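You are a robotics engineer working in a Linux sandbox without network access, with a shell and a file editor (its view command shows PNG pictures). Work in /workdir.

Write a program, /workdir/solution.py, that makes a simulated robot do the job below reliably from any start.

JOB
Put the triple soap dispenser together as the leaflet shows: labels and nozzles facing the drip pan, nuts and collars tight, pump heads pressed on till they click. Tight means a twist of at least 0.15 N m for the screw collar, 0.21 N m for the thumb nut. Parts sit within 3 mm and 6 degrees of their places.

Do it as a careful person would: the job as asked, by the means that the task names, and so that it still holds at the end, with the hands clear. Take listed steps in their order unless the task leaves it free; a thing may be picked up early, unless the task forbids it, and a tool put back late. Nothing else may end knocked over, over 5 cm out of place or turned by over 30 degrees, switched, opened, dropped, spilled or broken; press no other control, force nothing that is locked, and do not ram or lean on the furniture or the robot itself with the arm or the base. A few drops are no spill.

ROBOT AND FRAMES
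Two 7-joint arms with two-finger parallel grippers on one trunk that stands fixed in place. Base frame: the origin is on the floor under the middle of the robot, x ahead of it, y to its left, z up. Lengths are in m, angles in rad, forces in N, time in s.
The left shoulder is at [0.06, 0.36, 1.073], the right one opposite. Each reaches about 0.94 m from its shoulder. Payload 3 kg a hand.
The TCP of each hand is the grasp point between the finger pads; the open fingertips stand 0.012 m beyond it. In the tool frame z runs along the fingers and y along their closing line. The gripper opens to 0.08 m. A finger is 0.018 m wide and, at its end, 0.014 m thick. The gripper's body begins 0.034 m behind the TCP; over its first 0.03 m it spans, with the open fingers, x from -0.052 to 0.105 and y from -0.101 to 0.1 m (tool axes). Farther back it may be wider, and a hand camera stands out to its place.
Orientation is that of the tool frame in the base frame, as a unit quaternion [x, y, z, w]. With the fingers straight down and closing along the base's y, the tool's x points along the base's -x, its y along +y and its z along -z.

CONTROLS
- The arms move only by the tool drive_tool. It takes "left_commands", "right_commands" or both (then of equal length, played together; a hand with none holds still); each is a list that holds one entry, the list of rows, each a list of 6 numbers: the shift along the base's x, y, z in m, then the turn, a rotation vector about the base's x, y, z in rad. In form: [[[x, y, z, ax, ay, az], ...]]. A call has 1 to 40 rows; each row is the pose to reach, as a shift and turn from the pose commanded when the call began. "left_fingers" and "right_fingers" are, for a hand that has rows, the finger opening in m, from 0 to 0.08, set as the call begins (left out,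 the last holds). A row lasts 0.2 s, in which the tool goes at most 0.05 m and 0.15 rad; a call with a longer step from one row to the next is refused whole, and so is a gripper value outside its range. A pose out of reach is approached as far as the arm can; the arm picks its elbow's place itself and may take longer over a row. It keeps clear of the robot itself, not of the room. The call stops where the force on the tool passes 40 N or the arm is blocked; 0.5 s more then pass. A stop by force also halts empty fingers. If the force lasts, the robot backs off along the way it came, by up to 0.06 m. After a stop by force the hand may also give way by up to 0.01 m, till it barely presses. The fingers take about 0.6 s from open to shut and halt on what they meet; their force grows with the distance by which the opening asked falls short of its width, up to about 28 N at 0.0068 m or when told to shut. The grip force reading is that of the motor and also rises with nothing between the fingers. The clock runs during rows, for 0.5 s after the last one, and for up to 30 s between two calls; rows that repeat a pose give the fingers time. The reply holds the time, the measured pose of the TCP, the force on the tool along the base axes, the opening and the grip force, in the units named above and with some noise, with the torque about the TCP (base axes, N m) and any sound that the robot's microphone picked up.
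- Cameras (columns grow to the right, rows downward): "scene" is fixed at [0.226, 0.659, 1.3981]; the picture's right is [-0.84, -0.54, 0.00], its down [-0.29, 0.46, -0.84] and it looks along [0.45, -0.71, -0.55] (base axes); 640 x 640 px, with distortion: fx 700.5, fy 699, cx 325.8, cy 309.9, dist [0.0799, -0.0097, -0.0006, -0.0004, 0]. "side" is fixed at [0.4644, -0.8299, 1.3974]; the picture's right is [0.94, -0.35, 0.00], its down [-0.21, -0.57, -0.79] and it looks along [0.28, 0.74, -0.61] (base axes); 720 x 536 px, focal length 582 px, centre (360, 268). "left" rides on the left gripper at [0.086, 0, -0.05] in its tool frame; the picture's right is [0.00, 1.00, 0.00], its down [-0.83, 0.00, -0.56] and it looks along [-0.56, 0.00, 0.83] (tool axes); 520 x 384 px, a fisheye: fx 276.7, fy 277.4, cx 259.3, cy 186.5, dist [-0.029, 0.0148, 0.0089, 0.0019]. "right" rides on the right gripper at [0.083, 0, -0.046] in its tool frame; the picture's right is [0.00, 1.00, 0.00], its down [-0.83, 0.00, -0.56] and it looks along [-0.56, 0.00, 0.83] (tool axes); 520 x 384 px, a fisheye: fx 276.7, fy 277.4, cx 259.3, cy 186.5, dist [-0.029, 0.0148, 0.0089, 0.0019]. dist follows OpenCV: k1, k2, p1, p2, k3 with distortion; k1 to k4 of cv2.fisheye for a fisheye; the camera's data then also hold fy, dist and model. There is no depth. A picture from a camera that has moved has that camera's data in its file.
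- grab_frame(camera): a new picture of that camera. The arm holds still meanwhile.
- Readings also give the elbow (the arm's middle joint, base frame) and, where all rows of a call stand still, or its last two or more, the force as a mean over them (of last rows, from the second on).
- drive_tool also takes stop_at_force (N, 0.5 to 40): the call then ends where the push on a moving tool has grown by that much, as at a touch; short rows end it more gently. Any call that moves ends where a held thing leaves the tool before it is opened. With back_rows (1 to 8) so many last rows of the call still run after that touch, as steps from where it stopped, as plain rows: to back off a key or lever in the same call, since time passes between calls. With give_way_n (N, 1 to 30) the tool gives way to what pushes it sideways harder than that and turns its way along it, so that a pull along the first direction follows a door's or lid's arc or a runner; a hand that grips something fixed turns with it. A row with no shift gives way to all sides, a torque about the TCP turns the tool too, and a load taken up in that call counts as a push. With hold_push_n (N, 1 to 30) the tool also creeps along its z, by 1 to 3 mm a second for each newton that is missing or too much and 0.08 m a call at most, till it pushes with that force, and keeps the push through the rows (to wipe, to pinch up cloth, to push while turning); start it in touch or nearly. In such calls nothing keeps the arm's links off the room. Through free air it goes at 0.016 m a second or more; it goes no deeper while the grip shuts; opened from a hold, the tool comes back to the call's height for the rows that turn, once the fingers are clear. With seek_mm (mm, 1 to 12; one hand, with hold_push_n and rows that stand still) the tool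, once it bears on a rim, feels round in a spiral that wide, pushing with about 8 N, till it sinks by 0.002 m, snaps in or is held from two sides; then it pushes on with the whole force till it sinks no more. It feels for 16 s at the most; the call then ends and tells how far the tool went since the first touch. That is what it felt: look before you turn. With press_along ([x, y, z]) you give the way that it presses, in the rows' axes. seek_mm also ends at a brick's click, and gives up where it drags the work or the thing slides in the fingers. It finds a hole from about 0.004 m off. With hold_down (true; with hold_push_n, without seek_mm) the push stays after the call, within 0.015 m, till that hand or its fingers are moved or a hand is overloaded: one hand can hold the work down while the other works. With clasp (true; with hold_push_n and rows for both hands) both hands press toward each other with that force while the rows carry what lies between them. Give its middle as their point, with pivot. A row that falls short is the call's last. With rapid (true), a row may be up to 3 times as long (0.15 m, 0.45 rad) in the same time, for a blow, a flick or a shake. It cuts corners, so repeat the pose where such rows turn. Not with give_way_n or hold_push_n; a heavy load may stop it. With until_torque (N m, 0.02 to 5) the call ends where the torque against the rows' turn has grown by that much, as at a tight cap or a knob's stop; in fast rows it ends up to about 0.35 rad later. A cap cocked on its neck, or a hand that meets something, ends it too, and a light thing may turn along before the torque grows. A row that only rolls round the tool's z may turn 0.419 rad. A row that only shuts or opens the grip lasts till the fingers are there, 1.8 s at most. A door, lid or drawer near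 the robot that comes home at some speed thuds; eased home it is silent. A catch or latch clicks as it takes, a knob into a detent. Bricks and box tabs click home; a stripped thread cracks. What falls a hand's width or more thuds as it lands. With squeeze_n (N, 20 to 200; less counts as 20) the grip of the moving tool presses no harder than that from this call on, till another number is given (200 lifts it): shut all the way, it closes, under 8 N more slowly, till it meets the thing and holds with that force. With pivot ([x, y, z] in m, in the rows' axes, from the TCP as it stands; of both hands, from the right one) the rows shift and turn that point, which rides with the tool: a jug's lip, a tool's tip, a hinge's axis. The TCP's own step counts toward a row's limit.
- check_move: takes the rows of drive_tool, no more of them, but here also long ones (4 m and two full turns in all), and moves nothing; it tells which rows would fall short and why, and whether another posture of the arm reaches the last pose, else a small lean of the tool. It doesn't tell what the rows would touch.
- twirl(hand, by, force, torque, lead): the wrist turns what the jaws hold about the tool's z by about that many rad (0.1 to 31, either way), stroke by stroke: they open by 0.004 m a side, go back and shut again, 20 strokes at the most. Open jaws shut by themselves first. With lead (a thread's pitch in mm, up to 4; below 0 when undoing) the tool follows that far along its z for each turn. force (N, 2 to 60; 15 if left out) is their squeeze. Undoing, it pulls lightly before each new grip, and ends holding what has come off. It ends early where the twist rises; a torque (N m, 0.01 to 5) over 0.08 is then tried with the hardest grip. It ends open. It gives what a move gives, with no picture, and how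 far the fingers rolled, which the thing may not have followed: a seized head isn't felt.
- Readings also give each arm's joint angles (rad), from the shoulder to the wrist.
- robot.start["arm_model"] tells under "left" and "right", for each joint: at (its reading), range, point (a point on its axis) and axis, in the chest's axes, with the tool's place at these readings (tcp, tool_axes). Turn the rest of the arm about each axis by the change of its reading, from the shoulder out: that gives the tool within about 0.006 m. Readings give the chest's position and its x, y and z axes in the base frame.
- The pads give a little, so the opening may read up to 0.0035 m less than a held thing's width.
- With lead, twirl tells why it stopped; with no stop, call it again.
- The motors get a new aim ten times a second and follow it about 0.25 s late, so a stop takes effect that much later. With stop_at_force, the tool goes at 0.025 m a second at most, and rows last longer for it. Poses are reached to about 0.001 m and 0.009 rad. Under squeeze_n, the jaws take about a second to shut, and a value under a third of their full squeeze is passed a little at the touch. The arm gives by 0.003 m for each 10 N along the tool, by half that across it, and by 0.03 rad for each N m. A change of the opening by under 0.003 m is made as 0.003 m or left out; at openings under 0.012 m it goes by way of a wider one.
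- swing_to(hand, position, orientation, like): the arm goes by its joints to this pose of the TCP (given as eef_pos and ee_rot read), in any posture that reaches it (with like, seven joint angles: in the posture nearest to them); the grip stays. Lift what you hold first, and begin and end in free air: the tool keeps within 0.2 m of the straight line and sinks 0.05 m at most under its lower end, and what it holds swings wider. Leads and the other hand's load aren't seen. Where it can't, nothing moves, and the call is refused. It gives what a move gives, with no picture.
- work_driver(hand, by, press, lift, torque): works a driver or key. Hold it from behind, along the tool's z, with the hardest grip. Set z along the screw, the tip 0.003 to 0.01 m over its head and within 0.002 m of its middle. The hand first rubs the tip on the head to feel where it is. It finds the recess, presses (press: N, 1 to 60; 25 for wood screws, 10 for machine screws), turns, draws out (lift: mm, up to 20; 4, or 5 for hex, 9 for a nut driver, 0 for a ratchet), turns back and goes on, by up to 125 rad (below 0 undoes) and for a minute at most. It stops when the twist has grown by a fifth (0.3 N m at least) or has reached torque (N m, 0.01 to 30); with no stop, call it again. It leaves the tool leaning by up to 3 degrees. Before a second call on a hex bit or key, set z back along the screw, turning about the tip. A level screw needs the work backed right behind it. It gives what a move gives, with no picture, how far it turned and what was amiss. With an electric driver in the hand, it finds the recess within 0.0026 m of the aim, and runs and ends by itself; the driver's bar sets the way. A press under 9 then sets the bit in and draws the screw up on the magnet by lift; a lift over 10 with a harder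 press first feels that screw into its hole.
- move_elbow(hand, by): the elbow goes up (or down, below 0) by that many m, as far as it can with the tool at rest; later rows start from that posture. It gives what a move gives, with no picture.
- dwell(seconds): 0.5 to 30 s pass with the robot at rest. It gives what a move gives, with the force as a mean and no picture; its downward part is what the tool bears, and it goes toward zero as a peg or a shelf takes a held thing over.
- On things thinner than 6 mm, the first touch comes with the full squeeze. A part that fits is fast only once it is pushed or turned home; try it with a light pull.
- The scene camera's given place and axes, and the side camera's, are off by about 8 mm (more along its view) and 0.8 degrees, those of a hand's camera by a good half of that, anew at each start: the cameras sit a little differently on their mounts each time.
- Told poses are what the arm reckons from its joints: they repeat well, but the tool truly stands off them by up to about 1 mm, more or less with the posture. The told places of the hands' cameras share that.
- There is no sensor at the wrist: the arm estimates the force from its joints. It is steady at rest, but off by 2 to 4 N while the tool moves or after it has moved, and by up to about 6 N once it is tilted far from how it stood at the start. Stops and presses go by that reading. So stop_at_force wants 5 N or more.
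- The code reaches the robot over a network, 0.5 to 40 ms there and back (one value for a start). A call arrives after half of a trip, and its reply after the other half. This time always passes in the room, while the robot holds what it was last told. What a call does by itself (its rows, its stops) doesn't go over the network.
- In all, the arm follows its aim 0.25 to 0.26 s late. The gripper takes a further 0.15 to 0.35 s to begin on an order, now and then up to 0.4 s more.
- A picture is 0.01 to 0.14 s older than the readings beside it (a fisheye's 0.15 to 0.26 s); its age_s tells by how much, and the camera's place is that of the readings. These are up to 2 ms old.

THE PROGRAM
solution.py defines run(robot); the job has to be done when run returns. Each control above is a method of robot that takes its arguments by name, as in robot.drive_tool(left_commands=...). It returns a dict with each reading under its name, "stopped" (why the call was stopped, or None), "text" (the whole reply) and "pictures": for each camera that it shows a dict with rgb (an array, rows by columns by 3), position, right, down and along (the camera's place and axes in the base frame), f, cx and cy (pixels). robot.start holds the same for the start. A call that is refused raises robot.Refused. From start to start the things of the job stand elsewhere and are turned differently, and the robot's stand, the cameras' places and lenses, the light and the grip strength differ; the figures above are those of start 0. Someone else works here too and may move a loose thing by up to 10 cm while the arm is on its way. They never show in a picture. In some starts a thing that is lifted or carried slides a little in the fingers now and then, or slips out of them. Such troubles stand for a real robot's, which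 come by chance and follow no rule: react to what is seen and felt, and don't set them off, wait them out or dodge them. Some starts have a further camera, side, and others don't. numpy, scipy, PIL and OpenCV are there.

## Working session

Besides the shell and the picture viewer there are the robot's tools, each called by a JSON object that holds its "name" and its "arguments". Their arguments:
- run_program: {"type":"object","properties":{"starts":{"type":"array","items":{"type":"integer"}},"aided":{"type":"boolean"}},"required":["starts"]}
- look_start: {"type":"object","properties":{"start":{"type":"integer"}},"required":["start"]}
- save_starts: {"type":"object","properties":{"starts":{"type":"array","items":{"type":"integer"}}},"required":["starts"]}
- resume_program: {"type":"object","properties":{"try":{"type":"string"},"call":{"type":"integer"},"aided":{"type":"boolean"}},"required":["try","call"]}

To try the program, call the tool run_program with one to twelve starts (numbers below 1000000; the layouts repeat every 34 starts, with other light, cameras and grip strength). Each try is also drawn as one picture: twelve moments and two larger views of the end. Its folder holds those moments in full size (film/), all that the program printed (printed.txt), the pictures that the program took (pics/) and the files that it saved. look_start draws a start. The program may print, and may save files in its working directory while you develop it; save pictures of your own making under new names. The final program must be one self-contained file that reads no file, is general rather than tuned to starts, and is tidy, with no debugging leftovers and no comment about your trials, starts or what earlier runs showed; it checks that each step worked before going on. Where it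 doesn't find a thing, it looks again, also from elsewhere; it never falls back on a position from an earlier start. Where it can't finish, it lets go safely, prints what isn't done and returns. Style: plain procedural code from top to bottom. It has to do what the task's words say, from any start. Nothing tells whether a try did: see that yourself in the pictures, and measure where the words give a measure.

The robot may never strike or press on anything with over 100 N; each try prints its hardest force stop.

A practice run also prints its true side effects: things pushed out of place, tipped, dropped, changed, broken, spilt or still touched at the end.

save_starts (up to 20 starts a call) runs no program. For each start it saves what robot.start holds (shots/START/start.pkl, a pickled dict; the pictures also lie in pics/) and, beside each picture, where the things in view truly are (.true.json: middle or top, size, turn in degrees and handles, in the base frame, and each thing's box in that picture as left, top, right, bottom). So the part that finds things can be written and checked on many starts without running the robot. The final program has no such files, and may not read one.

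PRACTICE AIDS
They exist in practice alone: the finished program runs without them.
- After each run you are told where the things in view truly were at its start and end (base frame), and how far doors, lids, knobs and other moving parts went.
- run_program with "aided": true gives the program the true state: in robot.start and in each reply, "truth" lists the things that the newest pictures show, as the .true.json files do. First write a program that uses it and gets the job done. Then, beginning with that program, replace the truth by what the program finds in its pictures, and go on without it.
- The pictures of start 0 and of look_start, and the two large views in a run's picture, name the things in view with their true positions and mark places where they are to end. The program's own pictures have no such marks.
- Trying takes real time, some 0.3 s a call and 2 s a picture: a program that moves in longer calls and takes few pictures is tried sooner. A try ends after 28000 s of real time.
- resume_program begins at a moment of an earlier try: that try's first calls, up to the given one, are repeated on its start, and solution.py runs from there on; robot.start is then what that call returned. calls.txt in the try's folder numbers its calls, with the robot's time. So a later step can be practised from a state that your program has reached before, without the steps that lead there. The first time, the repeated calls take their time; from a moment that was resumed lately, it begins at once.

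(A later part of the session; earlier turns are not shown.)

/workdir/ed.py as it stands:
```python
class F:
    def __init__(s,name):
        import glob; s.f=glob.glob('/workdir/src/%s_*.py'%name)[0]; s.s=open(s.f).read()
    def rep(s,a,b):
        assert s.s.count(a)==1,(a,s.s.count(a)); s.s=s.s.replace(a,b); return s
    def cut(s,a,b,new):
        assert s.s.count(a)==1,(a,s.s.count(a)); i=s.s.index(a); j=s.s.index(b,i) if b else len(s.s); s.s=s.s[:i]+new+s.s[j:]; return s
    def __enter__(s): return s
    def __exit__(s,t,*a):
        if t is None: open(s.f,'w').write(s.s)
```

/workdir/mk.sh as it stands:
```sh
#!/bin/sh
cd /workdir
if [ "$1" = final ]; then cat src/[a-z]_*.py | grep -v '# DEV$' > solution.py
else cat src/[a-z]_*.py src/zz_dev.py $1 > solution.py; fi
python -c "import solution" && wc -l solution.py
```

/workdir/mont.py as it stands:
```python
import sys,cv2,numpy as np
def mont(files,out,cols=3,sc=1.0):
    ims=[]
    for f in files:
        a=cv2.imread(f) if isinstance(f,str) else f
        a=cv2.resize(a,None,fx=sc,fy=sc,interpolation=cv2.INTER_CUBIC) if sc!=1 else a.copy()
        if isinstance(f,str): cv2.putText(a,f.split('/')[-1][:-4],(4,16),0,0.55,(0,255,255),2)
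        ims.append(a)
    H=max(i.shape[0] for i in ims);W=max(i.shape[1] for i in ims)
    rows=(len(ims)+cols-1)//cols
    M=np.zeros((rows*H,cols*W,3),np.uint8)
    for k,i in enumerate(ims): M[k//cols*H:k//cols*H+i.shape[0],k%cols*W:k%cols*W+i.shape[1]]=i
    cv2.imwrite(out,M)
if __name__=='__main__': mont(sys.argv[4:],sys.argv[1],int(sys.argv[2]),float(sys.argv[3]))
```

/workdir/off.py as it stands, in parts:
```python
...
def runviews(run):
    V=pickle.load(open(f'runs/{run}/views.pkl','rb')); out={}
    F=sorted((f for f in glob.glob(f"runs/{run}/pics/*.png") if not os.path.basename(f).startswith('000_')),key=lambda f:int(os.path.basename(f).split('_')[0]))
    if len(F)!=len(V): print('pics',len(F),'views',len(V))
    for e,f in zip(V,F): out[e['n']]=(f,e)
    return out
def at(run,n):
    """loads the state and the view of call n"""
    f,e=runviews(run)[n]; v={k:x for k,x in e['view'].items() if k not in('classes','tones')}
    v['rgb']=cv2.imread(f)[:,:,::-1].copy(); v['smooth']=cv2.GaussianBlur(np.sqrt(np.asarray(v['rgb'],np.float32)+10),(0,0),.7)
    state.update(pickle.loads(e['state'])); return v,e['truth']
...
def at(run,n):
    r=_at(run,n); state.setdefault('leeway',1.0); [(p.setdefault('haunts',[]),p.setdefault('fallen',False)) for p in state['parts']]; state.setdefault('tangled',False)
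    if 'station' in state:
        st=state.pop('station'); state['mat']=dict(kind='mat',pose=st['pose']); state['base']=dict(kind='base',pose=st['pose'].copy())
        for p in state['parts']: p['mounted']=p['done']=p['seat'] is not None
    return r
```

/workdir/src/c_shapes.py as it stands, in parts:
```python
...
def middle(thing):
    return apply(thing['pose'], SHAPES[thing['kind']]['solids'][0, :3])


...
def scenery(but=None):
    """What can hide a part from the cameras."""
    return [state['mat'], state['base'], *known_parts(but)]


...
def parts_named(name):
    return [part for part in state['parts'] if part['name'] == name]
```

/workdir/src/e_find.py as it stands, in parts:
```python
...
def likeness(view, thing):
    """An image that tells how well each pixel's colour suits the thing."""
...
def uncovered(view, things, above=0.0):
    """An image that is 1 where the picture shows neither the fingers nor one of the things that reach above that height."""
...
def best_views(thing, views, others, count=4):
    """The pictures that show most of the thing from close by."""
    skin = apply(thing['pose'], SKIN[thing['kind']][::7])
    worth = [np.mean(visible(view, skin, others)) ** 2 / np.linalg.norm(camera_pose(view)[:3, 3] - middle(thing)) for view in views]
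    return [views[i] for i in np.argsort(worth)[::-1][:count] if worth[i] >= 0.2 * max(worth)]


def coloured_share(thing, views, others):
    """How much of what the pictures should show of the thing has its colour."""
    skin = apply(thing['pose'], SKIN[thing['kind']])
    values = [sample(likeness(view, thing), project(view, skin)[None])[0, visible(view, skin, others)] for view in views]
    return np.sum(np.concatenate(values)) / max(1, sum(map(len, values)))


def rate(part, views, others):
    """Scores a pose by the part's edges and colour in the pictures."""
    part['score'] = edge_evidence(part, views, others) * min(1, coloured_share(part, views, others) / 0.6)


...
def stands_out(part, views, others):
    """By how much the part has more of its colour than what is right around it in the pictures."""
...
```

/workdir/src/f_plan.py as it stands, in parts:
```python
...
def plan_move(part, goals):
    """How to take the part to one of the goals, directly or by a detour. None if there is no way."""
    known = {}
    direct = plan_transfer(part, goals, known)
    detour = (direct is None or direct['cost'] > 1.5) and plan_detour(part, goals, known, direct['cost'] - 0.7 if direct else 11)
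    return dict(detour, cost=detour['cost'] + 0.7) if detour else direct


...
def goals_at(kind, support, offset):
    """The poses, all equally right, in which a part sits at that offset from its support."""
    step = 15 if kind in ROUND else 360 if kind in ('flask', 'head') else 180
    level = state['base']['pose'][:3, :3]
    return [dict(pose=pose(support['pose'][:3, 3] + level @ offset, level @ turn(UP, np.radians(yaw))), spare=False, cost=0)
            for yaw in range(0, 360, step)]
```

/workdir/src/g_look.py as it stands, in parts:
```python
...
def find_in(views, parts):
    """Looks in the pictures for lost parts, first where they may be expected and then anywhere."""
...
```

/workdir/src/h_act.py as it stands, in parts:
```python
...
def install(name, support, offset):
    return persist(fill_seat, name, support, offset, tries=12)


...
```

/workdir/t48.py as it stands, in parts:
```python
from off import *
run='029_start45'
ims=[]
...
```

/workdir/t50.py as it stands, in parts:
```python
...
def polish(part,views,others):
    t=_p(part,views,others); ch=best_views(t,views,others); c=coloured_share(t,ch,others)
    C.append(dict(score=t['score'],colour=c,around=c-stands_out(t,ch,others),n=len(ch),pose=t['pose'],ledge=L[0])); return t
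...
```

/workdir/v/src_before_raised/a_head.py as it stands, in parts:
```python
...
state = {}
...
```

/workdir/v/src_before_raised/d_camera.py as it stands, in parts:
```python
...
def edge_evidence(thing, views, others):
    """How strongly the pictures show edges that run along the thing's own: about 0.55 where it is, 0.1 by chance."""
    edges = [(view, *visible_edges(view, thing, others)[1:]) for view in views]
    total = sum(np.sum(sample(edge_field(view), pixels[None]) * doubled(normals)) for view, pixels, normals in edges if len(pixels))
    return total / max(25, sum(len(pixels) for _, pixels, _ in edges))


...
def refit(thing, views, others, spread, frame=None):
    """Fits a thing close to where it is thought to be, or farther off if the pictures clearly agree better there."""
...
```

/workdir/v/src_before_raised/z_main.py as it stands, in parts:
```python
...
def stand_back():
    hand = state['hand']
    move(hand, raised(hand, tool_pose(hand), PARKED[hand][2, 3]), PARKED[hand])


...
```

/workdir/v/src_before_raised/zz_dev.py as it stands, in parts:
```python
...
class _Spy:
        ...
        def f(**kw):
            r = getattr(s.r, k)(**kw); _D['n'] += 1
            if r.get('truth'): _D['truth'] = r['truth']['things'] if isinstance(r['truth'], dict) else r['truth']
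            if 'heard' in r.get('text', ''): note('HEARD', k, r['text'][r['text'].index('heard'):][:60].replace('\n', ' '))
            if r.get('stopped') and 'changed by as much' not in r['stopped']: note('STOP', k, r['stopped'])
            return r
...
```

```bash
cd /workdir && cat > /tmp/e1.py <<'EOF'
from ed import F
with F('e') as f:
    f.cut("def stands_out(part, views, others):", "def guess_poses", '''def colour_around(part, views):
    """How much of what is right around the part in the pictures has its colour."""
    around = []
    for view in views:
        free = uncovered(view, [part])
        around.append(likeness(view, part)[free & cv2.dilate(uncovered(view, []) - free, np.ones((11, 11))) > 0])
    return np.sum(np.concatenate(around)) / max(1, sum(map(len, around)))


def loneliness(part, views):
    """A factor on the score: a blob all by itself is likely the part, a patch of a larger one is not."""
    return max(0.5, 1.6 - 1.5 * colour_around(part, views))


''')
    f.cut("        trial = polish(trial, views, others)\n        if ledge:", "    return max(polished", '''        trial = polish(trial, views, others)
        chosen = best_views(trial, views, others)
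        if ledge:
            contrast = coloured_share(trial, chosen, others) - colour_around(trial, chosen)
            trial['score'] *= np.clip(contrast / 0.4, 0, 1.4 if len(chosen) > 1 else 0.7)
        elif part['fallen']:
            trial['score'] *= loneliness(trial, chosen)
        polished.append(trial)
        if trial['score'] > (0.8 if part['fallen'] and not ledge else 0.33):
            break
''')
    f.rep("(abs(local[..., 1]) < 0.6)", "(abs(local[..., 1]) < 0.57)")
with F('g') as f:
    f.rep("""    rate(trial, chosen, others)
    return trial
""", """    rate(trial, chosen, others)
    if part['fallen']:
        trial['score'] *= max(1, loneliness(trial, chosen))
    return trial
""")
EOF
PYTHONPATH=. python /tmp/e1.py; grep -n stands_out src/*.py; cat > t47.py <<'EOF'
from off import *
run='029_start45'
R=runviews(run); ns=sorted(R)
groups=[[566,572,577],[582,587,593],[658,663,669],[687,693,698]]
for g in groups:
    views=[at(run,n)[0] for n in g]
    part=[p for p in state['parts'] if p['name']=='collar' and p['fallen']][0]
    part['lost']=True; find_in(views,[part]); print(g,part['lost'],middle(part),part['pose'][2,2])
    if not part['lost']:
        for v in views:
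            t=dict(part); o=scenery(part); s=refit(t,[v],o,(.003,.003,.0005,.005,.005,.04)); print('   confirm %.2f %.2f %.2f'%(s,coloured_share(t,[v],o),edge_evidence(t,[v],o)))
        pump=parts_named('pump')[0]; state['leeway']=1.0
        pl=plan_move(part,goals_at('collar',[p for p in parts_named('pump') if abs(p['pose'][1,3]-.02)<.02][0],(0,0,-.0065)))
        print(pl and (pl['hand'],pl['cost'],pl['goal']['spare'],pl['grip']['width'],pl['pick']['tool'][:3,2],pl['place']['tool'][:3,2]))
EOF
timeout 570 python t47.py
```

```text
found collar 0.3698274838123053 
[566, 572, 577] False [0.7076 0.1765 0.7663] 0.03224799731129933
   confirm 0.56 0.57 0.29
   confirm 0.64 0.56 0.28
   confirm 0.56 0.56 0.17
('left', np.float64(2.609677529809914), True, 0.0353, array([-0.0182,  0.0266, -0.9995]), array([-0.0183,  0.0266, -0.9995]))
found collar 0.3146486111677965 
[582, 587, 593] False [0.7077 0.176  0.7672] 0.01258924420375819
   confirm 0.57 0.50 0.24
   confirm 0.74 0.45 0.28
   confirm 0.50 0.05 0.25
('left', np.float64(2.5385463263783663), True, 0.0353, array([-0.0074,  0.0102, -0.9999]), array([-0.0074,  0.0102, -0.9999]))
found collar 0.4737363796959952 
[658, 663, 669] False [0.7067 0.1763 0.7667] 0.04637157730905901
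   confirm 0.00 0.00 0.00
   confirm 0.79 0.61 0.26
   confirm 0.61 0.63 0.33
('left', np.float64(2.5763111724421286), True, 0.0353, array([-0.0247,  0.0392, -0.9989]), array([-0.0248,  0.0392, -0.9989]))
found collar 0.3914514810734181 
[687, 693, 698] False [0.7069 0.1759 0.7675] 0.04304750640124094
   confirm 0.48 0.63 0.34
   confirm 0.64 0.58 0.28
   confirm 0.60 0.59 0.17
('left', np.float64(2.4950465988055273), True, 0.0353, array([-0.0253,  0.0348, -0.9991]), array([-0.0254,  0.0348, -0.9991]))
```

```bash
cd /workdir && grep -h "confirm \(collar\|nut\).*tilt [0-9]*/\(8\|9\)[0-9])" runs/02[7-9]_start*/log.txt | sed 's/TRUTH//' | cut -c1-130; echo; grep -h -B1 "is not where it was" runs/02[3-9]_start*/log.txt | grep confirm | sed 's/TRUTH//' | awk '{print}' | grep -E "err \[-?[0-2]\.[0-9]* -?[0-2]\.[0-9]* " | cut -c1-140
```

```text
919 t2243 confirm collar 0.13 0.64 0.01561 [-0.714 -0.179 0.006] (err [-209.2 249.0 -17.3] tilt 155/90)

128 t218 confirm grate 0.12 1.00 [0.002 0.173 0.019] (err [-1.3 1.0 0.6] tilt 0/0 dyaw 0)
666 t1438 confirm collar 0.51 0.16 [0.320 0.181 0.182] (err [0.5 0.0 1.1] tilt 0/0)
135 t232 confirm grate 0.28 1.00 [0.919 -0.102 0.007] (err [0.379 0.315 0.064] tilt 0/0 dyaw 0)
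149 t255 confirm grate 0.28 1.00 [0.416 0.102 0.012] (err [0.330 -0.447 -0.199] tilt 0/0 dyaw 0)
133 t236 confirm grate 0.12 1.00 [-0.004 0.071 0.009] (err [-1.1 -0.2 0.3] tilt 0/0 dyaw 0)
141 t256 confirm collar 0.78 0.27 [0.599 -0.700 0.085] (err [-0.4 -0.1 1.1] tilt 0/0)
164 t295 confirm collar 0.75 0.28 [0.141 -0.692 0.035] (err [-0.3 0.2 1.6] tilt 1/0)
187 t332 confirm collar 0.72 0.29 [0.082 -0.480 -0.007] (err [-0.4 -0.0 1.5] tilt 1/0)
123 t227 confirm collar 0.54 0.25 [-0.235 0.310 0.212] (err [0.065 -0.270 1.012] tilt 0/0)
149 t270 confirm collar 0.43 0.24 [0.022 -0.948 0.339] (err [0.4 -1.6 0.9] tilt 0/0)
175 t310 confirm collar 0.56 0.24 [0.183 -0.274 0.512] (err [0.426 -1.097 1.061] tilt 1/0)
1200 t2371 confirm head 0.13 0.80 0.03728 [-0.478 0.086 -0.312] (err [0.9 -0.5 11.4] tilt 1/50 dyaw -7)
236 t389 confirm shampoo 0.18 0.40 0.09067 [-0.0160 -0.0275 0.0046] (err [0.468 0.373 0.934] tilt 90/90 dyaw -64)
505 t1116 confirm collar 0.51 0.27 0.31 [0.071 0.458 0.250] (err [0.6 1.0 1.6] tilt 0/0)
```

```bash
cd /workdir && grep -h -B1 "is not where it was" runs/02[6-9]_start*/log.txt | grep confirm | sed 's/TRUTH//; s/\[[^]]*\] (err/(err/' | grep -E "confirm [a-z ]+ [-0-9.e]+ [-0-9.e]+ [-0-9.e]+ " | cut -c1-110; echo; grep -h "confirm collar" runs/029_start*/log.txt | awk '$6<0.4 {print $5,$6,$7}' | tr '\n' ';'; cat mkres.py
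```

```text
144 t246 confirm grate 0.17 0.45 0.08342 (err [13.9 3.2 -0.5] tilt 0/0 dyaw -17)
260 t430 confirm conditioner 0.11 0.33 -0.01788 (err [58.9 -20.8 1.0] tilt 90/90 dyaw 150)
1591 t3254 confirm head 0.0367 0.008075 -0.03347 (err [-135.0 546.4 -13.1] tilt 26/85 dyaw -34)
2024 t4198 confirm head 0.04673 0.47 -0.01311 (err [-242.2 338.4 -156.2] tilt 90/0 dyaw 42)
2139 t4464 confirm head 0.08108 0.03014 0.09045 (err [107.8 157.3 -145.3] tilt 20/0 dyaw -100)
364 t597 confirm nut 0.05102 0 0.003341 (err [73.5 -6.8 0.4] tilt 0/0)
1200 t2371 confirm head 0.13 0.80 0.03728 (err [0.9 -0.5 11.4] tilt 1/50 dyaw -7)
434 t734 confirm nut 0.03333 0.003 0.0126 (err [-21.8 -86.5 0.3] tilt 0/0)
189 t328 confirm conditioner 0.24 0.07037 0.05719 (err [-97.6 -5.5 -0.2] tilt 90/90 dyaw -179)
353 t568 confirm nut 0.10 0.006906 0.03547 (err [-143.0 16.7 0.2] tilt 0/6)
209 t348 confirm shampoo 0.04945 0.0487 0.005013 (err [59.3 -53.5 0.4] tilt 90/90 dyaw 42)
236 t389 confirm shampoo 0.18 0.40 0.09067 (err [0.468 0.373 0.934] tilt 90/90 dyaw -64)
323 t679 confirm nut 0.07447 0.06909 0.04175 (err [64.5 8.1 0.3] tilt 0/0)
919 t2243 confirm collar 0.13 0.64 0.01561 (err [-209.2 249.0 -17.3] tilt 155/90)
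633 t1428 confirm collar 0.008696 0 0.01317 (err [37.5 61.5 0.7] tilt 0/0)
505 t1116 confirm collar 0.51 0.27 0.31 (err [0.6 1.0 1.6] tilt 0/0)

0.008696 0 0.01317;0.51 0.27 0.31;0.59 0.26 0.35;0.57 0.30 0.41;"""mkres.py RUN n,n,.. [extra.py]: builds solution.py that restores the pickled state at those looks when resumed there"""
import sys,pickle,base64,zlib,os
run=sys.argv[1]; V={e['n']:e for e in pickle.load(open(f'runs/{run}/views.pkl','rb'))}
T={int(l.split()[0]):float(l.split()[1]) for l in open(f'runs/{run}/calls.txt') if l[0].isdigit()}
S={n:(T[n],V[n]['state']) for n in map(int,sys.argv[2].split(','))}
open('res.py','w').write("_RESUME=_pickle.loads(__import__('zlib').decompress(__import__('base64').b64decode(%r)))\n"%base64.b64encode(zlib.compress(pickle.dumps(S))).decode()+(open(sys.argv[3]).read() if len(sys.argv)>3 else ''))
os.system('./mk.sh res.py')
```

```bash
cd /workdir && cat > /tmp/e1.py <<'EOF'
from ed import F
with F('h') as f:
    f.rep("edge_evidence(trial, views, others) < 0.33:", "edge_evidence(trial, views, others) < 0.18:")
EOF
PYTHONPATH=. python /tmp/e1.py; cat > x2.py <<'EOF'
def _resumed():
    pumps = sorted(parts_named('pump'), key=lambda p: p['pose'][1, 3])
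    for p in parts_named('collar'): 
        if not p['done'] and not p['lost']: p['done'] = p['_hide'] = True
    install('collar', pumps[1], (0, 0, -0.0065))
    stand_back()
EOF
python mkres.py 029_start45 566 x2.py
```

```text
1934 solution.py
```

{"name": "resume_program", "arguments": {"try": "029_start45", "call": 566, "aided": true}}

```text
start 45: the program ran to its end; ended at 1493 s after 98 calls; force stops 0; side effects: none; picture: runs/030_start45/film.png
truly, at the start (base frame, m): shampoo flask middle [0.82, 0.362, 0.802], turned 136.0 degrees; dip tube pump middle [0.654, -0.273, 0.818], turned -90.0 degrees; conditioner flask middle [0.635, 0.175, 0.807], turned -96.0 degrees; dip tube pump middle [0.72, -0.273, 0.818], turned -90.0 degrees; body wash flask middle [0.713, 0.152, 0.807], turned -18.0 degrees; dip tube pump middle [0.786, -0.273, 0.818], turned -90.0 degrees; lock bar middle [0.848, -0.05, 0.764], turned -90.0 degrees; drip pan middle [0.605, 0.05, 0.758], turned -90.0 degrees; drip grate middle [0.605, -0.164, 0.773], turned -90.0 degrees; screw collar middle [0.731, 0.31, 0.757], turned -97.0 degrees; pump head middle [0.63, -0.34, 0.759], turned -90.0 degrees; screw collar middle [0.673, 0.319, 0.757], turned -88.0 degrees; pump head middle [0.72, -0.34, 0.759], turned -90.0 degrees; screw collar middle [0.783, 0.282, 0.757], turned 7.0 degrees; pump head middle [0.75, -0.423, 0.759], turned 4.0 degrees; thumb nut middle [0.669, -0.384, 0.757], turned 101.0 degrees
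truly, at the end (base frame, m): shampoo flask middle [0.764, 0.02, 0.819], turned -91.0 degrees; dip tube pump middle [0.765, 0.02, 0.842], turned 0.0 degrees; conditioner flask middle [0.765, -0.05, 0.819], turned -88.0 degrees; dip tube pump middle [0.764, -0.051, 0.842], turned 122.0 degrees; body wash flask middle [0.765, -0.12, 0.819], turned -88.0 degrees; dip tube pump middle [0.765, -0.12, 0.842], turned -155.0 degrees; lock bar middle [0.765, -0.049, 0.856], turned 90.0 degrees; drip pan middle [0.703, -0.05, 0.77], turned -90.0 degrees; drip grate middle [0.704, -0.05, 0.779], turned -90.0 degrees; screw collar middle [0.731, 0.31, 0.757], turned -97.0 degrees; pump head middle [0.63, -0.34, 0.759], turned -90.0 degrees; screw collar middle [0.765, -0.05, 0.873], turned 112.0 degrees; pump head middle [0.72, -0.34, 0.759], turned -90.0 degrees; screw collar middle [0.765, -0.12, 0.873], turned 23.0 degrees; pump head middle [0.75, -0.423, 0.759], turned 4.0 degrees; thumb nut middle [0.765, 0.08, 0.868], turned 18.0 degrees
seated 14 calls 664 real 269
```

```bash
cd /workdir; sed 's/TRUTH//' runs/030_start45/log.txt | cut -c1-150
```

```text
583 t1287 found collar 0.37 (err [0.6 1.3 0.1] tilt 88/90)
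583 t1287 PLAN collar left 2.67 spare [-0.019 0.028 -0.999 0.708 0.176 0.766] [-0.028 -0.019 -0.999 0.616 -0.040 0.767] 0.0353
588 t1316 confirm collar 0.42 0.51 0.28 [0.4 -1.2 0.0] (err [0.976 0.143 0.129] tilt 88/90)
592 t1321 confirm collar 0.42 0.11 0.27 [0.297 -0.475 0.090] (err [1.3 -0.3 0.2] tilt 88/90)
593 t1323 gripped collar 0.035 0.0353 35.60 [-1.9 -0.3 -0.4]
599 t1330 held collar 0.75 [1.4 -0.4 -2.1] [-0.0 0.3 1.3] (err [0.8 0.0 2.9] tilt 88/90) 0.035
601 t1333 lowered collar 1.28 True [0.0000 0.0000]
605 t1338 confirm collar 0.47 0.48 0.29 [0.037 0.309 -0.022] (err [1.4 0.6 1.2] tilt 88/90)
605 t1338 PLAN collar left 1.74 seat [0.562 0.387 -0.731 0.609 -0.044 0.770] [0.707 0.002 -0.707 0.765 -0.049 0.888] 0.0353
611 t1354 confirm collar 0.41 0.69 0.16 [0.644 0.101 0.003] (err [2.0 0.7 1.3] tilt 88/90)
615 t1358 confirm collar 0.48 0.83 0.31 [-2.0 -2.5 -0.0] (err [0.1 -1.8 1.2] tilt 88/90)
617 t1361 gripped collar 0.0353 0.0353 35.60 [-1.5 -1.4 -2.2]
624 t1371 held collar 0.57 [0.340 -0.015 0.191] [-0.024 -0.283 0.154] (err [0.6 1.1 2.0] tilt 0/0) 0.035
626 t1376 lowered collar 2.11 True [0.0000 0.0000]
630 t1380 confirm collar 0.50 0.86 0.23 [0.918 0.006 0.426] (err [3.8 0.9 0.6] tilt 0/0)
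639 t1394 confirm collar 0.61 0.98 0.32 [-1.6 0.1 -0.0] (err [0.475 0.973 1.060] tilt 0/0)
643 t1398 confirm collar 0.61 0.90 0.34 [0.109 0.794 0.433] (err [0.6 1.8 1.5] tilt 0/0)
644 t1440 twirl collar  10.00 [-1.0 -2.1 -3.8]
646 t1441 STOP twirl the twist at the wrist rose to the torque asked for
646 t1468 twirl collar torque asked for 2.53 [-0.2 -0.9 -5.3]
663 t1489 base 0.81 [-0.002 -0.130 -0.019] 0.02777 [0.764 -0.049 0.750]
663 t1489 confirm collar 0.55 1.00 0.27 [-0.3 -1.3 0.7] (err [-0.7 0.3 1.3] tilt 0/0)
663 t1489 home collar True 0.71
```

```bash
cd /workdir && ./mk.sh stress.py && timeout 570 python t10.py 17 2>&1 | tail -2 | cut -c1-120
```

```text
1973 solution.py
== 17 0.0
pan l0>0:0.1 | grat l12>12s:1.5 l0>0:0.4 | park r23>23s:2.1 | body l12>12:0.6 | cond l0>0:0.2 | sham l0>0s:4.1 l55>35s:2
```

{"name": "run_program", "arguments": {"starts": [70,71,72,75,78,81,84,93], "aided": true}}

```text
start 70: the program ran to its end; ended at 2653 s after 1252 calls; force stops 0; side effects: none; picture: runs/031_start70/film.png
truly, at the start (base frame, m): shampoo flask middle [0.839, 0.448, 0.764], turned -93.0 degrees; dip tube pump middle [0.654, -0.223, 0.818], turned -90.0 degrees; conditioner flask middle [0.773, 0.442, 0.764], turned -23.0 degrees; dip tube pump middle [0.72, -0.223, 0.818], turned -90.0 degrees; body wash flask middle [0.85, 0.218, 0.807], turned 0.0 degrees; dip tube pump middle [0.786, -0.223, 0.818], turned -90.0 degrees; lock bar middle [0.848, 0.0, 0.764], turned -90.0 degrees; drip pan middle [0.58, 0.121, 0.758], turned -90.0 degrees; drip grate middle [0.605, -0.114, 0.773], turned -90.0 degrees; screw collar middle [0.651, 0.25, 0.757], turned 28.0 degrees; pump head middle [0.621, -0.273, 0.759], turned -89.0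 degrees; screw collar middle [0.761, 0.299, 0.757], turned -37.0 degrees; pump head middle [0.697, -0.292, 0.759], turned 176.0 degrees; screw collar middle [0.82, 0.315, 0.757], turned -90.0 degrees; pump head middle [0.81, -0.29, 0.759], turned -90.0 degrees; thumb nut middle [0.638, -0.343, 0.757], turned 170.0 degrees
truly, at the end (base frame, m): shampoo flask middle [0.765, 0.069, 0.819], turned -90.0 degrees; dip tube pump middle [0.765, 0.068, 0.842], turned 130.0 degrees; conditioner flask middle [0.764, 0.0, 0.819], turned -89.0 degrees; dip tube pump middle [0.765, -0.07, 0.842], turned -152.0 degrees; body wash flask middle [0.764, -0.07, 0.819], turned -88.0 degrees; dip tube pump middle [0.764, -0.001, 0.842], turned 137.0 degrees; lock bar middle [0.765, -0.001, 0.856], turned 90.0 degrees; drip pan middle [0.702, -0.002, 0.773], turned 89.0 degrees; drip grate middle [0.702, -0.001, 0.782], turned -91.0 degrees; screw collar middle [0.765, 0.069, 0.873], turned -62.0 degrees; pump head middle [0.635, -0.225, 0.857], turned -88.0 degrees; screw collar middle [0.764, 0.0, 0.873], turned 169.0 degrees; pump head middle [0.688, -0.272, 0.759], turned 165.0 degrees; screw collar middle [0.764, -0.07, 0.873], turned -134.0 degrees; pump head middle [0.745, 0.069, 0.905], turned -92.0 degrees; thumb nut middle [0.764, -0.13, 0.868], turned -84.0 degrees
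FAIL head there is no way to move the he
FAIL head there is no way to move the he
seated 17 calls 1252 real 3563

start 71: the program ran to its end; ended at 2761 s after 1387 calls; force stops 0; side effects: none; picture: runs/031_start71/film.png
truly, at the start (base frame, m): shampoo flask middle [0.733, -0.002, 0.807], turned -39.0 degrees; dip tube pump middle [0.654, -0.423, 0.818], turned -90.0 degrees; conditioner flask middle [0.856, 0.021, 0.807], turned -35.0 degrees; dip tube pump middle [0.72, -0.423, 0.818], turned -90.0 degrees; body wash flask middle [0.696, 0.251, 0.764], turned 157.0 degrees; dip tube pump middle [0.786, -0.423, 0.818], turned -90.0 degrees; lock bar middle [0.848, -0.2, 0.764], turned -90.0 degrees; drip pan middle [0.605, -0.1, 0.758], turned -90.0 degrees; drip grate middle [0.605, -0.314, 0.773], turned -90.0 degrees; screw collar middle [0.648, 0.121, 0.757], turned -57.0 degrees; pump head middle [0.63, -0.49, 0.759], turned -90.0 degrees; screw collar middle [0.736, 0.088, 0.757], turned -36.0 degrees; pump head middle [0.72, -0.49, 0.759], turned -90.0 degrees; screw collar middle [0.815, 0.124, 0.757], turned -162.0 degrees; pump head middle [0.639, -0.548, 0.759], turned -40.0 degrees; thumb nut middle [0.72, -0.55, 0.757], turned -90.0 degrees
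truly, at the end (base frame, m): shampoo flask middle [0.763, -0.129, 0.819], turned -90.0 degrees; dip tube pump middle [0.764, -0.13, 0.842], turned 124.0 degrees; conditioner flask middle [0.863, -0.179, 0.773], turned -172.0 degrees; dip tube pump middle [0.72, -0.423, 0.818], turned -90.0 degrees; body wash flask middle [0.764, -0.269, 0.819], turned -89.0 degrees; dip tube pump middle [0.764, -0.27, 0.842], turned 139.0 degrees; lock bar middle [0.765, -0.198, 0.856], turned 90.0 degrees; drip pan middle [0.702, -0.2, 0.77], turned -90.0 degrees; drip grate middle [0.701, -0.201, 0.779], turned 90.0 degrees; screw collar middle [0.764, -0.269, 0.873], turned 93.0 degrees; pump head middle [0.744, -0.129, 0.905], turned -91.0 degrees; screw collar middle [0.763, -0.129, 0.873], turned -124.0 degrees; pump head middle [0.727, -0.379, 0.757], turned -95.0 degrees; screw collar middle [0.815, 0.124, 0.757], turned -162.0 degrees; pump head middle [0.692, -0.401, 0.759], turned 75.0 degrees; thumb nut middle [0.764, -0.069, 0.868], turned 17.0 degrees
FAIL conditioner tries
FAIL head there is no way to move the he
seated 17 calls 1387 real 3644

start 72: the program ran to its end; ended at 2873 s after 1416 calls; force stops 0; side effects: none; picture: runs/031_start72/film.png
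truly, at the start (base frame, m): shampoo flask middle [0.62, 0.509, 0.764], turned -171.0 degrees; dip tube pump middle [0.654, -0.173, 0.818], turned -90.0 degrees; conditioner flask middle [0.849, 0.276, 0.807], turned 60.0 degrees; dip tube pump middle [0.72, -0.173, 0.818], turned -90.0 degrees; body wash flask middle [0.814, 0.467, 0.801], turned 25.0 degrees; dip tube pump middle [0.786, -0.173, 0.818], turned -90.0 degrees; lock bar middle [0.848, 0.05, 0.764], turned -90.0 degrees; drip pan middle [0.554, 0.175, 0.757], turned -96.0 degrees; drip grate middle [0.605, -0.064, 0.773], turned -90.0 degrees; screw collar middle [0.7, 0.315, 0.757], turned 58.0 degrees; pump head middle [0.629, -0.301, 0.759], turned -134.0 degrees; screw collar middle [0.733, 0.404, 0.757], turned -64.0 degrees; pump head middle [0.71, -0.228, 0.759], turned 83.0 degrees; screw collar middle [0.82, 0.365, 0.757], turned -90.0 degrees; pump head middle [0.81, -0.24, 0.759], turned -90.0 degrees; thumb nut middle [0.689, -0.303, 0.757], turned 3.0 degrees
truly, at the end (base frame, m): shampoo flask middle [0.764, 0.121, 0.819], turned -90.0 degrees; dip tube pump middle [0.764, 0.121, 0.842], turned 138.0 degrees; conditioner flask middle [0.764, 0.051, 0.819], turned -89.0 degrees; dip tube pump middle [0.764, -0.019, 0.842], turned -165.0 degrees; body wash flask middle [0.764, -0.019, 0.819], turned -89.0 degrees; dip tube pump middle [0.765, 0.051, 0.842], turned 168.0 degrees; lock bar middle [0.764, 0.052, 0.856], turned -90.0 degrees; drip pan middle [0.702, 0.051, 0.77], turned -90.0 degrees; drip grate middle [0.702, 0.052, 0.779], turned -90.0 degrees; screw collar middle [0.764, 0.121, 0.873], turned -48.0 degrees; pump head middle [0.744, 0.121, 0.905], turned -90.0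 degrees; screw collar middle [0.764, -0.019, 0.873], turned 26.0 degrees; pump head middle [0.744, 0.051, 0.905], turned -90.0 degrees; screw collar middle [0.764, 0.051, 0.873], turned 170.0 degrees; pump head middle [0.778, -0.117, 0.757], turned -87.0 degrees; thumb nut middle [0.764, -0.079, 0.868], turned -90.0 degrees
FAIL head there is no way to move the he
seated 17 calls 1416 real 3769

start 75: the program ran to its end; ended at 3768 s after 1739 calls; force stops 0; side effects: none; picture: runs/031_start75/film.png
truly, at the start (base frame, m): shampoo flask middle [0.798, 0.089, 0.807], turned 2.0 degrees; dip tube pump middle [0.654, -0.323, 0.818], turned -90.0 degrees; conditioner flask middle [0.666, 0.359, 0.764], turned 100.0 degrees; dip tube pump middle [0.72, -0.323, 0.818], turned -90.0 degrees; body wash flask middle [0.728, 0.125, 0.807], turned -87.0 degrees; dip tube pump middle [0.786, -0.323, 0.818], turned -90.0 degrees; lock bar middle [0.848, -0.1, 0.764], turned -90.0 degrees; drip pan middle [0.605, 0.0, 0.758], turned -90.0 degrees; drip grate middle [0.605, -0.214, 0.773], turned -90.0 degrees; screw collar middle [0.64, 0.153, 0.757], turned -169.0 degrees; pump head middle [0.63, -0.39, 0.759], turned -90.0 degrees; screw collar middle [0.763, 0.227, 0.757], turned 30.0 degrees; pump head middle [0.72, -0.39, 0.759], turned -90.0 degrees; screw collar middle [0.82, 0.215, 0.757], turned -90.0 degrees; pump head middle [0.81, -0.39, 0.759], turned -90.0 degrees; thumb nut middle [0.63, -0.449, 0.757], turned 69.0 degrees
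truly, at the end (base frame, m): shampoo flask middle [0.765, -0.029, 0.819], turned -90.0 degrees; dip tube pump middle [0.765, -0.1, 0.842], turned -162.0 degrees; conditioner flask middle [0.765, -0.1, 0.819], turned -88.0 degrees; dip tube pump middle [0.765, -0.029, 0.842], turned -121.0 degrees; body wash flask middle [0.765, -0.17, 0.819], turned -88.0 degrees; dip tube pump middle [0.765, -0.169, 0.842], turned 145.0 degrees; lock bar middle [0.765, -0.099, 0.856], turned 90.0 degrees; drip pan middle [0.703, -0.101, 0.77], turned -90.0 degrees; drip grate middle [0.703, -0.099, 0.779], turned 90.0 degrees; screw collar middle [0.765, -0.029, 0.873], turned 115.0 degrees; pump head middle [0.685, -0.284, 0.78], turned -56.0 degrees; screw collar middle [0.765, -0.17, 0.873], turned 84.0 degrees; pump head middle [0.691, -0.256, 0.759], turned -105.0 degrees; screw collar middle [0.765, -0.1, 0.873], turned -157.0 degrees; pump head middle [0.745, -0.028, 0.905], turned -91.0 degrees; thumb nut middle [0.764, 0.03, 0.868], turned -106.0 degrees
FAIL head there is no way to move the he
FAIL head there is no way to move the he
seated 17 calls 1739 real 5241

start 78: the program ran to its end; ended at 2818 s after 1373 calls; force stops 0; side effects: none; picture: runs/031_start78/film.png
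truly, at the start (base frame, m): shampoo flask middle [0.841, 0.461, 0.764], turned 10.0 degrees; dip tube pump middle [0.654, -0.223, 0.818], turned -90.0 degrees; conditioner flask middle [0.635, 0.225, 0.807], turned -96.0 degrees; dip tube pump middle [0.72, -0.223, 0.818], turned -90.0 degrees; body wash flask middle [0.715, 0.229, 0.807], turned 78.0 degrees; dip tube pump middle [0.786, -0.223, 0.818], turned -90.0 degrees; lock bar middle [0.848, 0.0, 0.764], turned -90.0 degrees; drip pan middle [0.605, 0.1, 0.758], turned -90.0 degrees; drip grate middle [0.605, -0.114, 0.773], turned -90.0 degrees; screw collar middle [0.673, 0.356, 0.757], turned 101.0 degrees; pump head middle [0.638, -0.34, 0.759], turned -179.0 degrees; screw collar middle [0.74, 0.315, 0.757], turned -90.0 degrees; pump head middle [0.72, -0.29, 0.759], turned -90.0 degrees; screw collar middle [0.8, 0.331, 0.757], turned -47.0 degrees; pump head middle [0.836, -0.326, 0.759], turned 121.0 degrees; thumb nut middle [0.689, -0.351, 0.757], turned 14.0 degrees
truly, at the end (base frame, m): shampoo flask middle [0.759, 0.07, 0.819], turned -89.0 degrees; dip tube pump middle [0.762, -0.069, 0.842], turned 4.0 degrees; conditioner flask middle [0.761, 0.001, 0.819], turned -89.0 degrees; dip tube pump middle [0.759, 0.07, 0.842], turned -137.0 degrees; body wash flask middle [0.762, -0.069, 0.819], turned -89.0 degrees; dip tube pump middle [0.761, 0.001, 0.842], turned -117.0 degrees; lock bar middle [0.76, 0.001, 0.856], turned -88.0 degrees; drip pan middle [0.697, -0.002, 0.77], turned -89.0 degrees; drip grate middle [0.698, -0.002, 0.779], turned -89.0 degrees; screw collar middle [0.761, 0.001, 0.873], turned -6.0 degrees; pump head middle [0.741, 0.002, 0.905], turned -90.0 degrees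; screw collar middle [0.762, -0.069, 0.873], turned -81.0 degrees; pump head middle [0.684, -0.184, 0.759], turned 52.0 degrees; screw collar middle [0.759, 0.07, 0.873], turned -68.0 degrees; pump head middle [0.739, 0.072, 0.905], turned -94.0 degrees; thumb nut middle [0.764, -0.129, 0.868], turned -63.0 degrees
FAIL head there is no way to move the he
seated 17 calls 1373 real 3784

start 81: the program ran to its end; ended at 1957 s after 986 calls; force stops 0; side effects: none; picture: runs/031_start81/film.png
truly, at the start (base frame, m): shampoo flask middle [0.794, 0.213, 0.807], turned -70.0 degrees; dip tube pump middle [0.654, -0.223, 0.818], turned -90.0 degrees; conditioner flask middle [0.635, 0.225, 0.807], turned -96.0 degrees; dip tube pump middle [0.72, -0.223, 0.818], turned -90.0 degrees; body wash flask middle [0.787, 0.46, 0.764], turned 167.0 degrees; dip tube pump middle [0.786, -0.223, 0.818], turned -90.0 degrees; lock bar middle [0.848, 0.0, 0.764], turned -90.0 degrees; drip pan middle [0.568, 0.101, 0.758], turned -89.0 degrees; drip grate middle [0.605, -0.114, 0.773], turned -90.0 degrees; screw collar middle [0.657, 0.286, 0.757], turned 103.0 degrees; pump head middle [0.62, -0.33, 0.759], turned -55.0 degrees; screw collar middle [0.722, 0.267, 0.757], turned 115.0 degrees; pump head middle [0.72, -0.29, 0.759], turned -90.0 degrees; screw collar middle [0.795, 0.316, 0.757], turned -31.0 degrees; pump head middle [0.81, -0.29, 0.759], turned -90.0 degrees; thumb nut middle [0.689, -0.341, 0.757], turned 173.0 degrees
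truly, at the end (base frame, m): shampoo flask middle [0.861, 0.154, 0.773], turned -61.0 degrees; dip tube pump middle [0.654, -0.223, 0.818], turned -90.0 degrees; conditioner flask middle [0.765, 0.0, 0.819], turned -89.0 degrees; dip tube pump middle [0.765, 0.0, 0.842], turned 0.0 degrees; body wash flask middle [0.765, -0.069, 0.819], turned -90.0 degrees; dip tube pump middle [0.766, -0.069, 0.842], turned -164.0 degrees; lock bar middle [0.764, 0.001, 0.856], turned 90.0 degrees; drip pan middle [0.703, -0.001, 0.77], turned -90.0 degrees; drip grate middle [0.702, -0.001, 0.779], turned -90.0 degrees; screw collar middle [0.657, 0.286, 0.757], turned 104.0 degrees; pump head middle [0.621, -0.33, 0.759], turned -55.0 degrees; screw collar middle [0.765, 0.0, 0.873], turned 40.0 degrees; pump head middle [0.745, 0.0, 0.905], turned -88.0 degrees; screw collar middle [0.765, -0.069, 0.873], turned 18.0 degrees; pump head middle [0.746, -0.069, 0.905], turned -90.0 degrees; thumb nut middle [0.765, -0.13, 0.868], turned 64.0 degrees
FAIL shampoo there is no way to move the sh
seated 17 calls 986 real 2463

start 84: the program ran to its end; ended at 2986 s after 1482 calls; force stops 0; side effects: none; picture: runs/031_start84/film.png
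truly, at the start (base frame, m): shampoo flask middle [0.837, 0.513, 0.798], turned 175.0 degrees; dip tube pump middle [0.654, -0.123, 0.818], turned -90.0 degrees; conditioner flask middle [0.635, 0.325, 0.807], turned -96.0 degrees; dip tube pump middle [0.72, -0.123, 0.818], turned -90.0 degrees; body wash flask middle [0.72, 0.339, 0.807], turned -108.0 degrees; dip tube pump middle [0.786, -0.123, 0.818], turned -90.0 degrees; lock bar middle [0.848, 0.1, 0.764], turned -90.0 degrees; drip pan middle [0.55, 0.224, 0.755], turned -90.0 degrees; drip grate middle [0.605, -0.014, 0.773], turned -90.0 degrees; screw collar middle [0.637, 0.401, 0.757], turned 46.0 degrees; pump head middle [0.63, -0.19, 0.759], turned -90.0 degrees; screw collar middle [0.83, 0.363, 0.757], turned -142.0 degrees; pump head middle [0.641, -0.261, 0.759], turned -52.0 degrees; screw collar middle [0.66, 0.464, 0.757], turned -72.0 degrees; pump head middle [0.794, -0.189, 0.759], turned 64.0 degrees; thumb nut middle [0.708, -0.191, 0.757], turned -117.0 degrees
truly, at the end (base frame, m): shampoo flask middle [0.765, 0.17, 0.819], turned -90.0 degrees; dip tube pump middle [0.764, 0.171, 0.842], turned -165.0 degrees; conditioner flask middle [0.765, 0.1, 0.819], turned -90.0 degrees; dip tube pump middle [0.765, 0.099, 0.842], turned -169.0 degrees; body wash flask middle [0.764, 0.03, 0.819], turned -89.0 degrees; dip tube pump middle [0.764, 0.031, 0.842], turned -1.0 degrees; lock bar middle [0.764, 0.099, 0.856], turned -90.0 degrees; drip pan middle [0.703, 0.1, 0.77], turned -90.0 degrees; drip grate middle [0.704, 0.099, 0.779], turned -90.0 degrees; screw collar middle [0.765, 0.1, 0.873], turned -43.0 degrees; pump head middle [0.745, 0.1, 0.905], turned -93.0 degrees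; screw collar middle [0.823, 0.227, 0.757], turned 173.0 degrees; pump head middle [0.743, 0.171, 0.905], turned -89.0 degrees; screw collar middle [0.764, 0.03, 0.873], turned -154.0 degrees; pump head middle [0.605, 0.13, 0.759], turned 153.0 degrees; thumb nut middle [0.764, 0.23, 0.868], turned -157.0 degrees
FAIL collar there is no way to move the co
FAIL head tries
seated 17 calls 1482 real 4253

start 93: the program ran to its end; ended at 3785 s after 1830 calls; force stops 0; side effects: none; picture: runs/031_start93/film.png
truly, at the start (base frame, m): shampoo flask middle [0.737, 0.195, 0.807], turned -13.0 degrees; dip tube pump middle [0.654, -0.223, 0.818], turned -90.0 degrees; conditioner flask middle [0.698, 0.417, 0.801], turned 151.0 degrees; dip tube pump middle [0.72, -0.223, 0.818], turned -90.0 degrees; body wash flask middle [0.83, 0.464, 0.798], turned -142.0 degrees; dip tube pump middle [0.786, -0.223, 0.818], turned -90.0 degrees; lock bar middle [0.848, 0.0, 0.764], turned -90.0 degrees; drip pan middle [0.558, 0.219, 0.758], turned 86.0 degrees; drip grate middle [0.605, -0.114, 0.773], turned -90.0 degrees; screw collar middle [0.719, 0.263, 0.757], turned 29.0 degrees; pump head middle [0.657, -0.359, 0.759], turned 174.0 degrees; screw collar middle [0.76, 0.356, 0.757], turned -176.0 degrees; pump head middle [0.72, -0.29, 0.759], turned -90.0 degrees; screw collar middle [0.82, 0.294, 0.757], turned -90.0 degrees; pump head middle [0.81, -0.29, 0.759], turned -90.0 degrees; thumb nut middle [0.777, -0.359, 0.757], turned 56.0 degrees
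truly, at the end (base frame, m): shampoo flask middle [0.753, 0.072, 0.819], turned -91.0 degrees; dip tube pump middle [0.752, 0.072, 0.842], turned 161.0 degrees; conditioner flask middle [0.75, 0.003, 0.819], turned -92.0 degrees; dip tube pump middle [0.75, 0.002, 0.842], turned 12.0 degrees; body wash flask middle [0.747, -0.068, 0.819], turned -91.0 degrees; dip tube pump middle [0.747, -0.067, 0.842], turned -170.0 degrees; lock bar middle [0.75, 0.001, 0.856], turned 88.0 degrees; drip pan middle [0.688, 0.004, 0.77], turned 88.0 degrees; drip grate middle [0.688, 0.004, 0.779], turned -92.0 degrees; screw collar middle [0.75, 0.003, 0.873], turned -34.0 degrees; pump head middle [0.732, 0.072, 0.905], turned -92.0 degrees; screw collar middle [0.747, -0.068, 0.873], turned -88.0 degrees; pump head middle [0.659, -0.289, 0.758], turned -136.0 degrees; screw collar middle [0.753, 0.072, 0.873], turned 126.0 degrees; pump head middle [0.751, -0.237, 0.757], turned -129.0 degrees; thumb nut middle [0.744, -0.128, 0.868], turned -37.0 degrees
FAIL head tries
FAIL head tries
seated 17 calls 1830 real 5073
```

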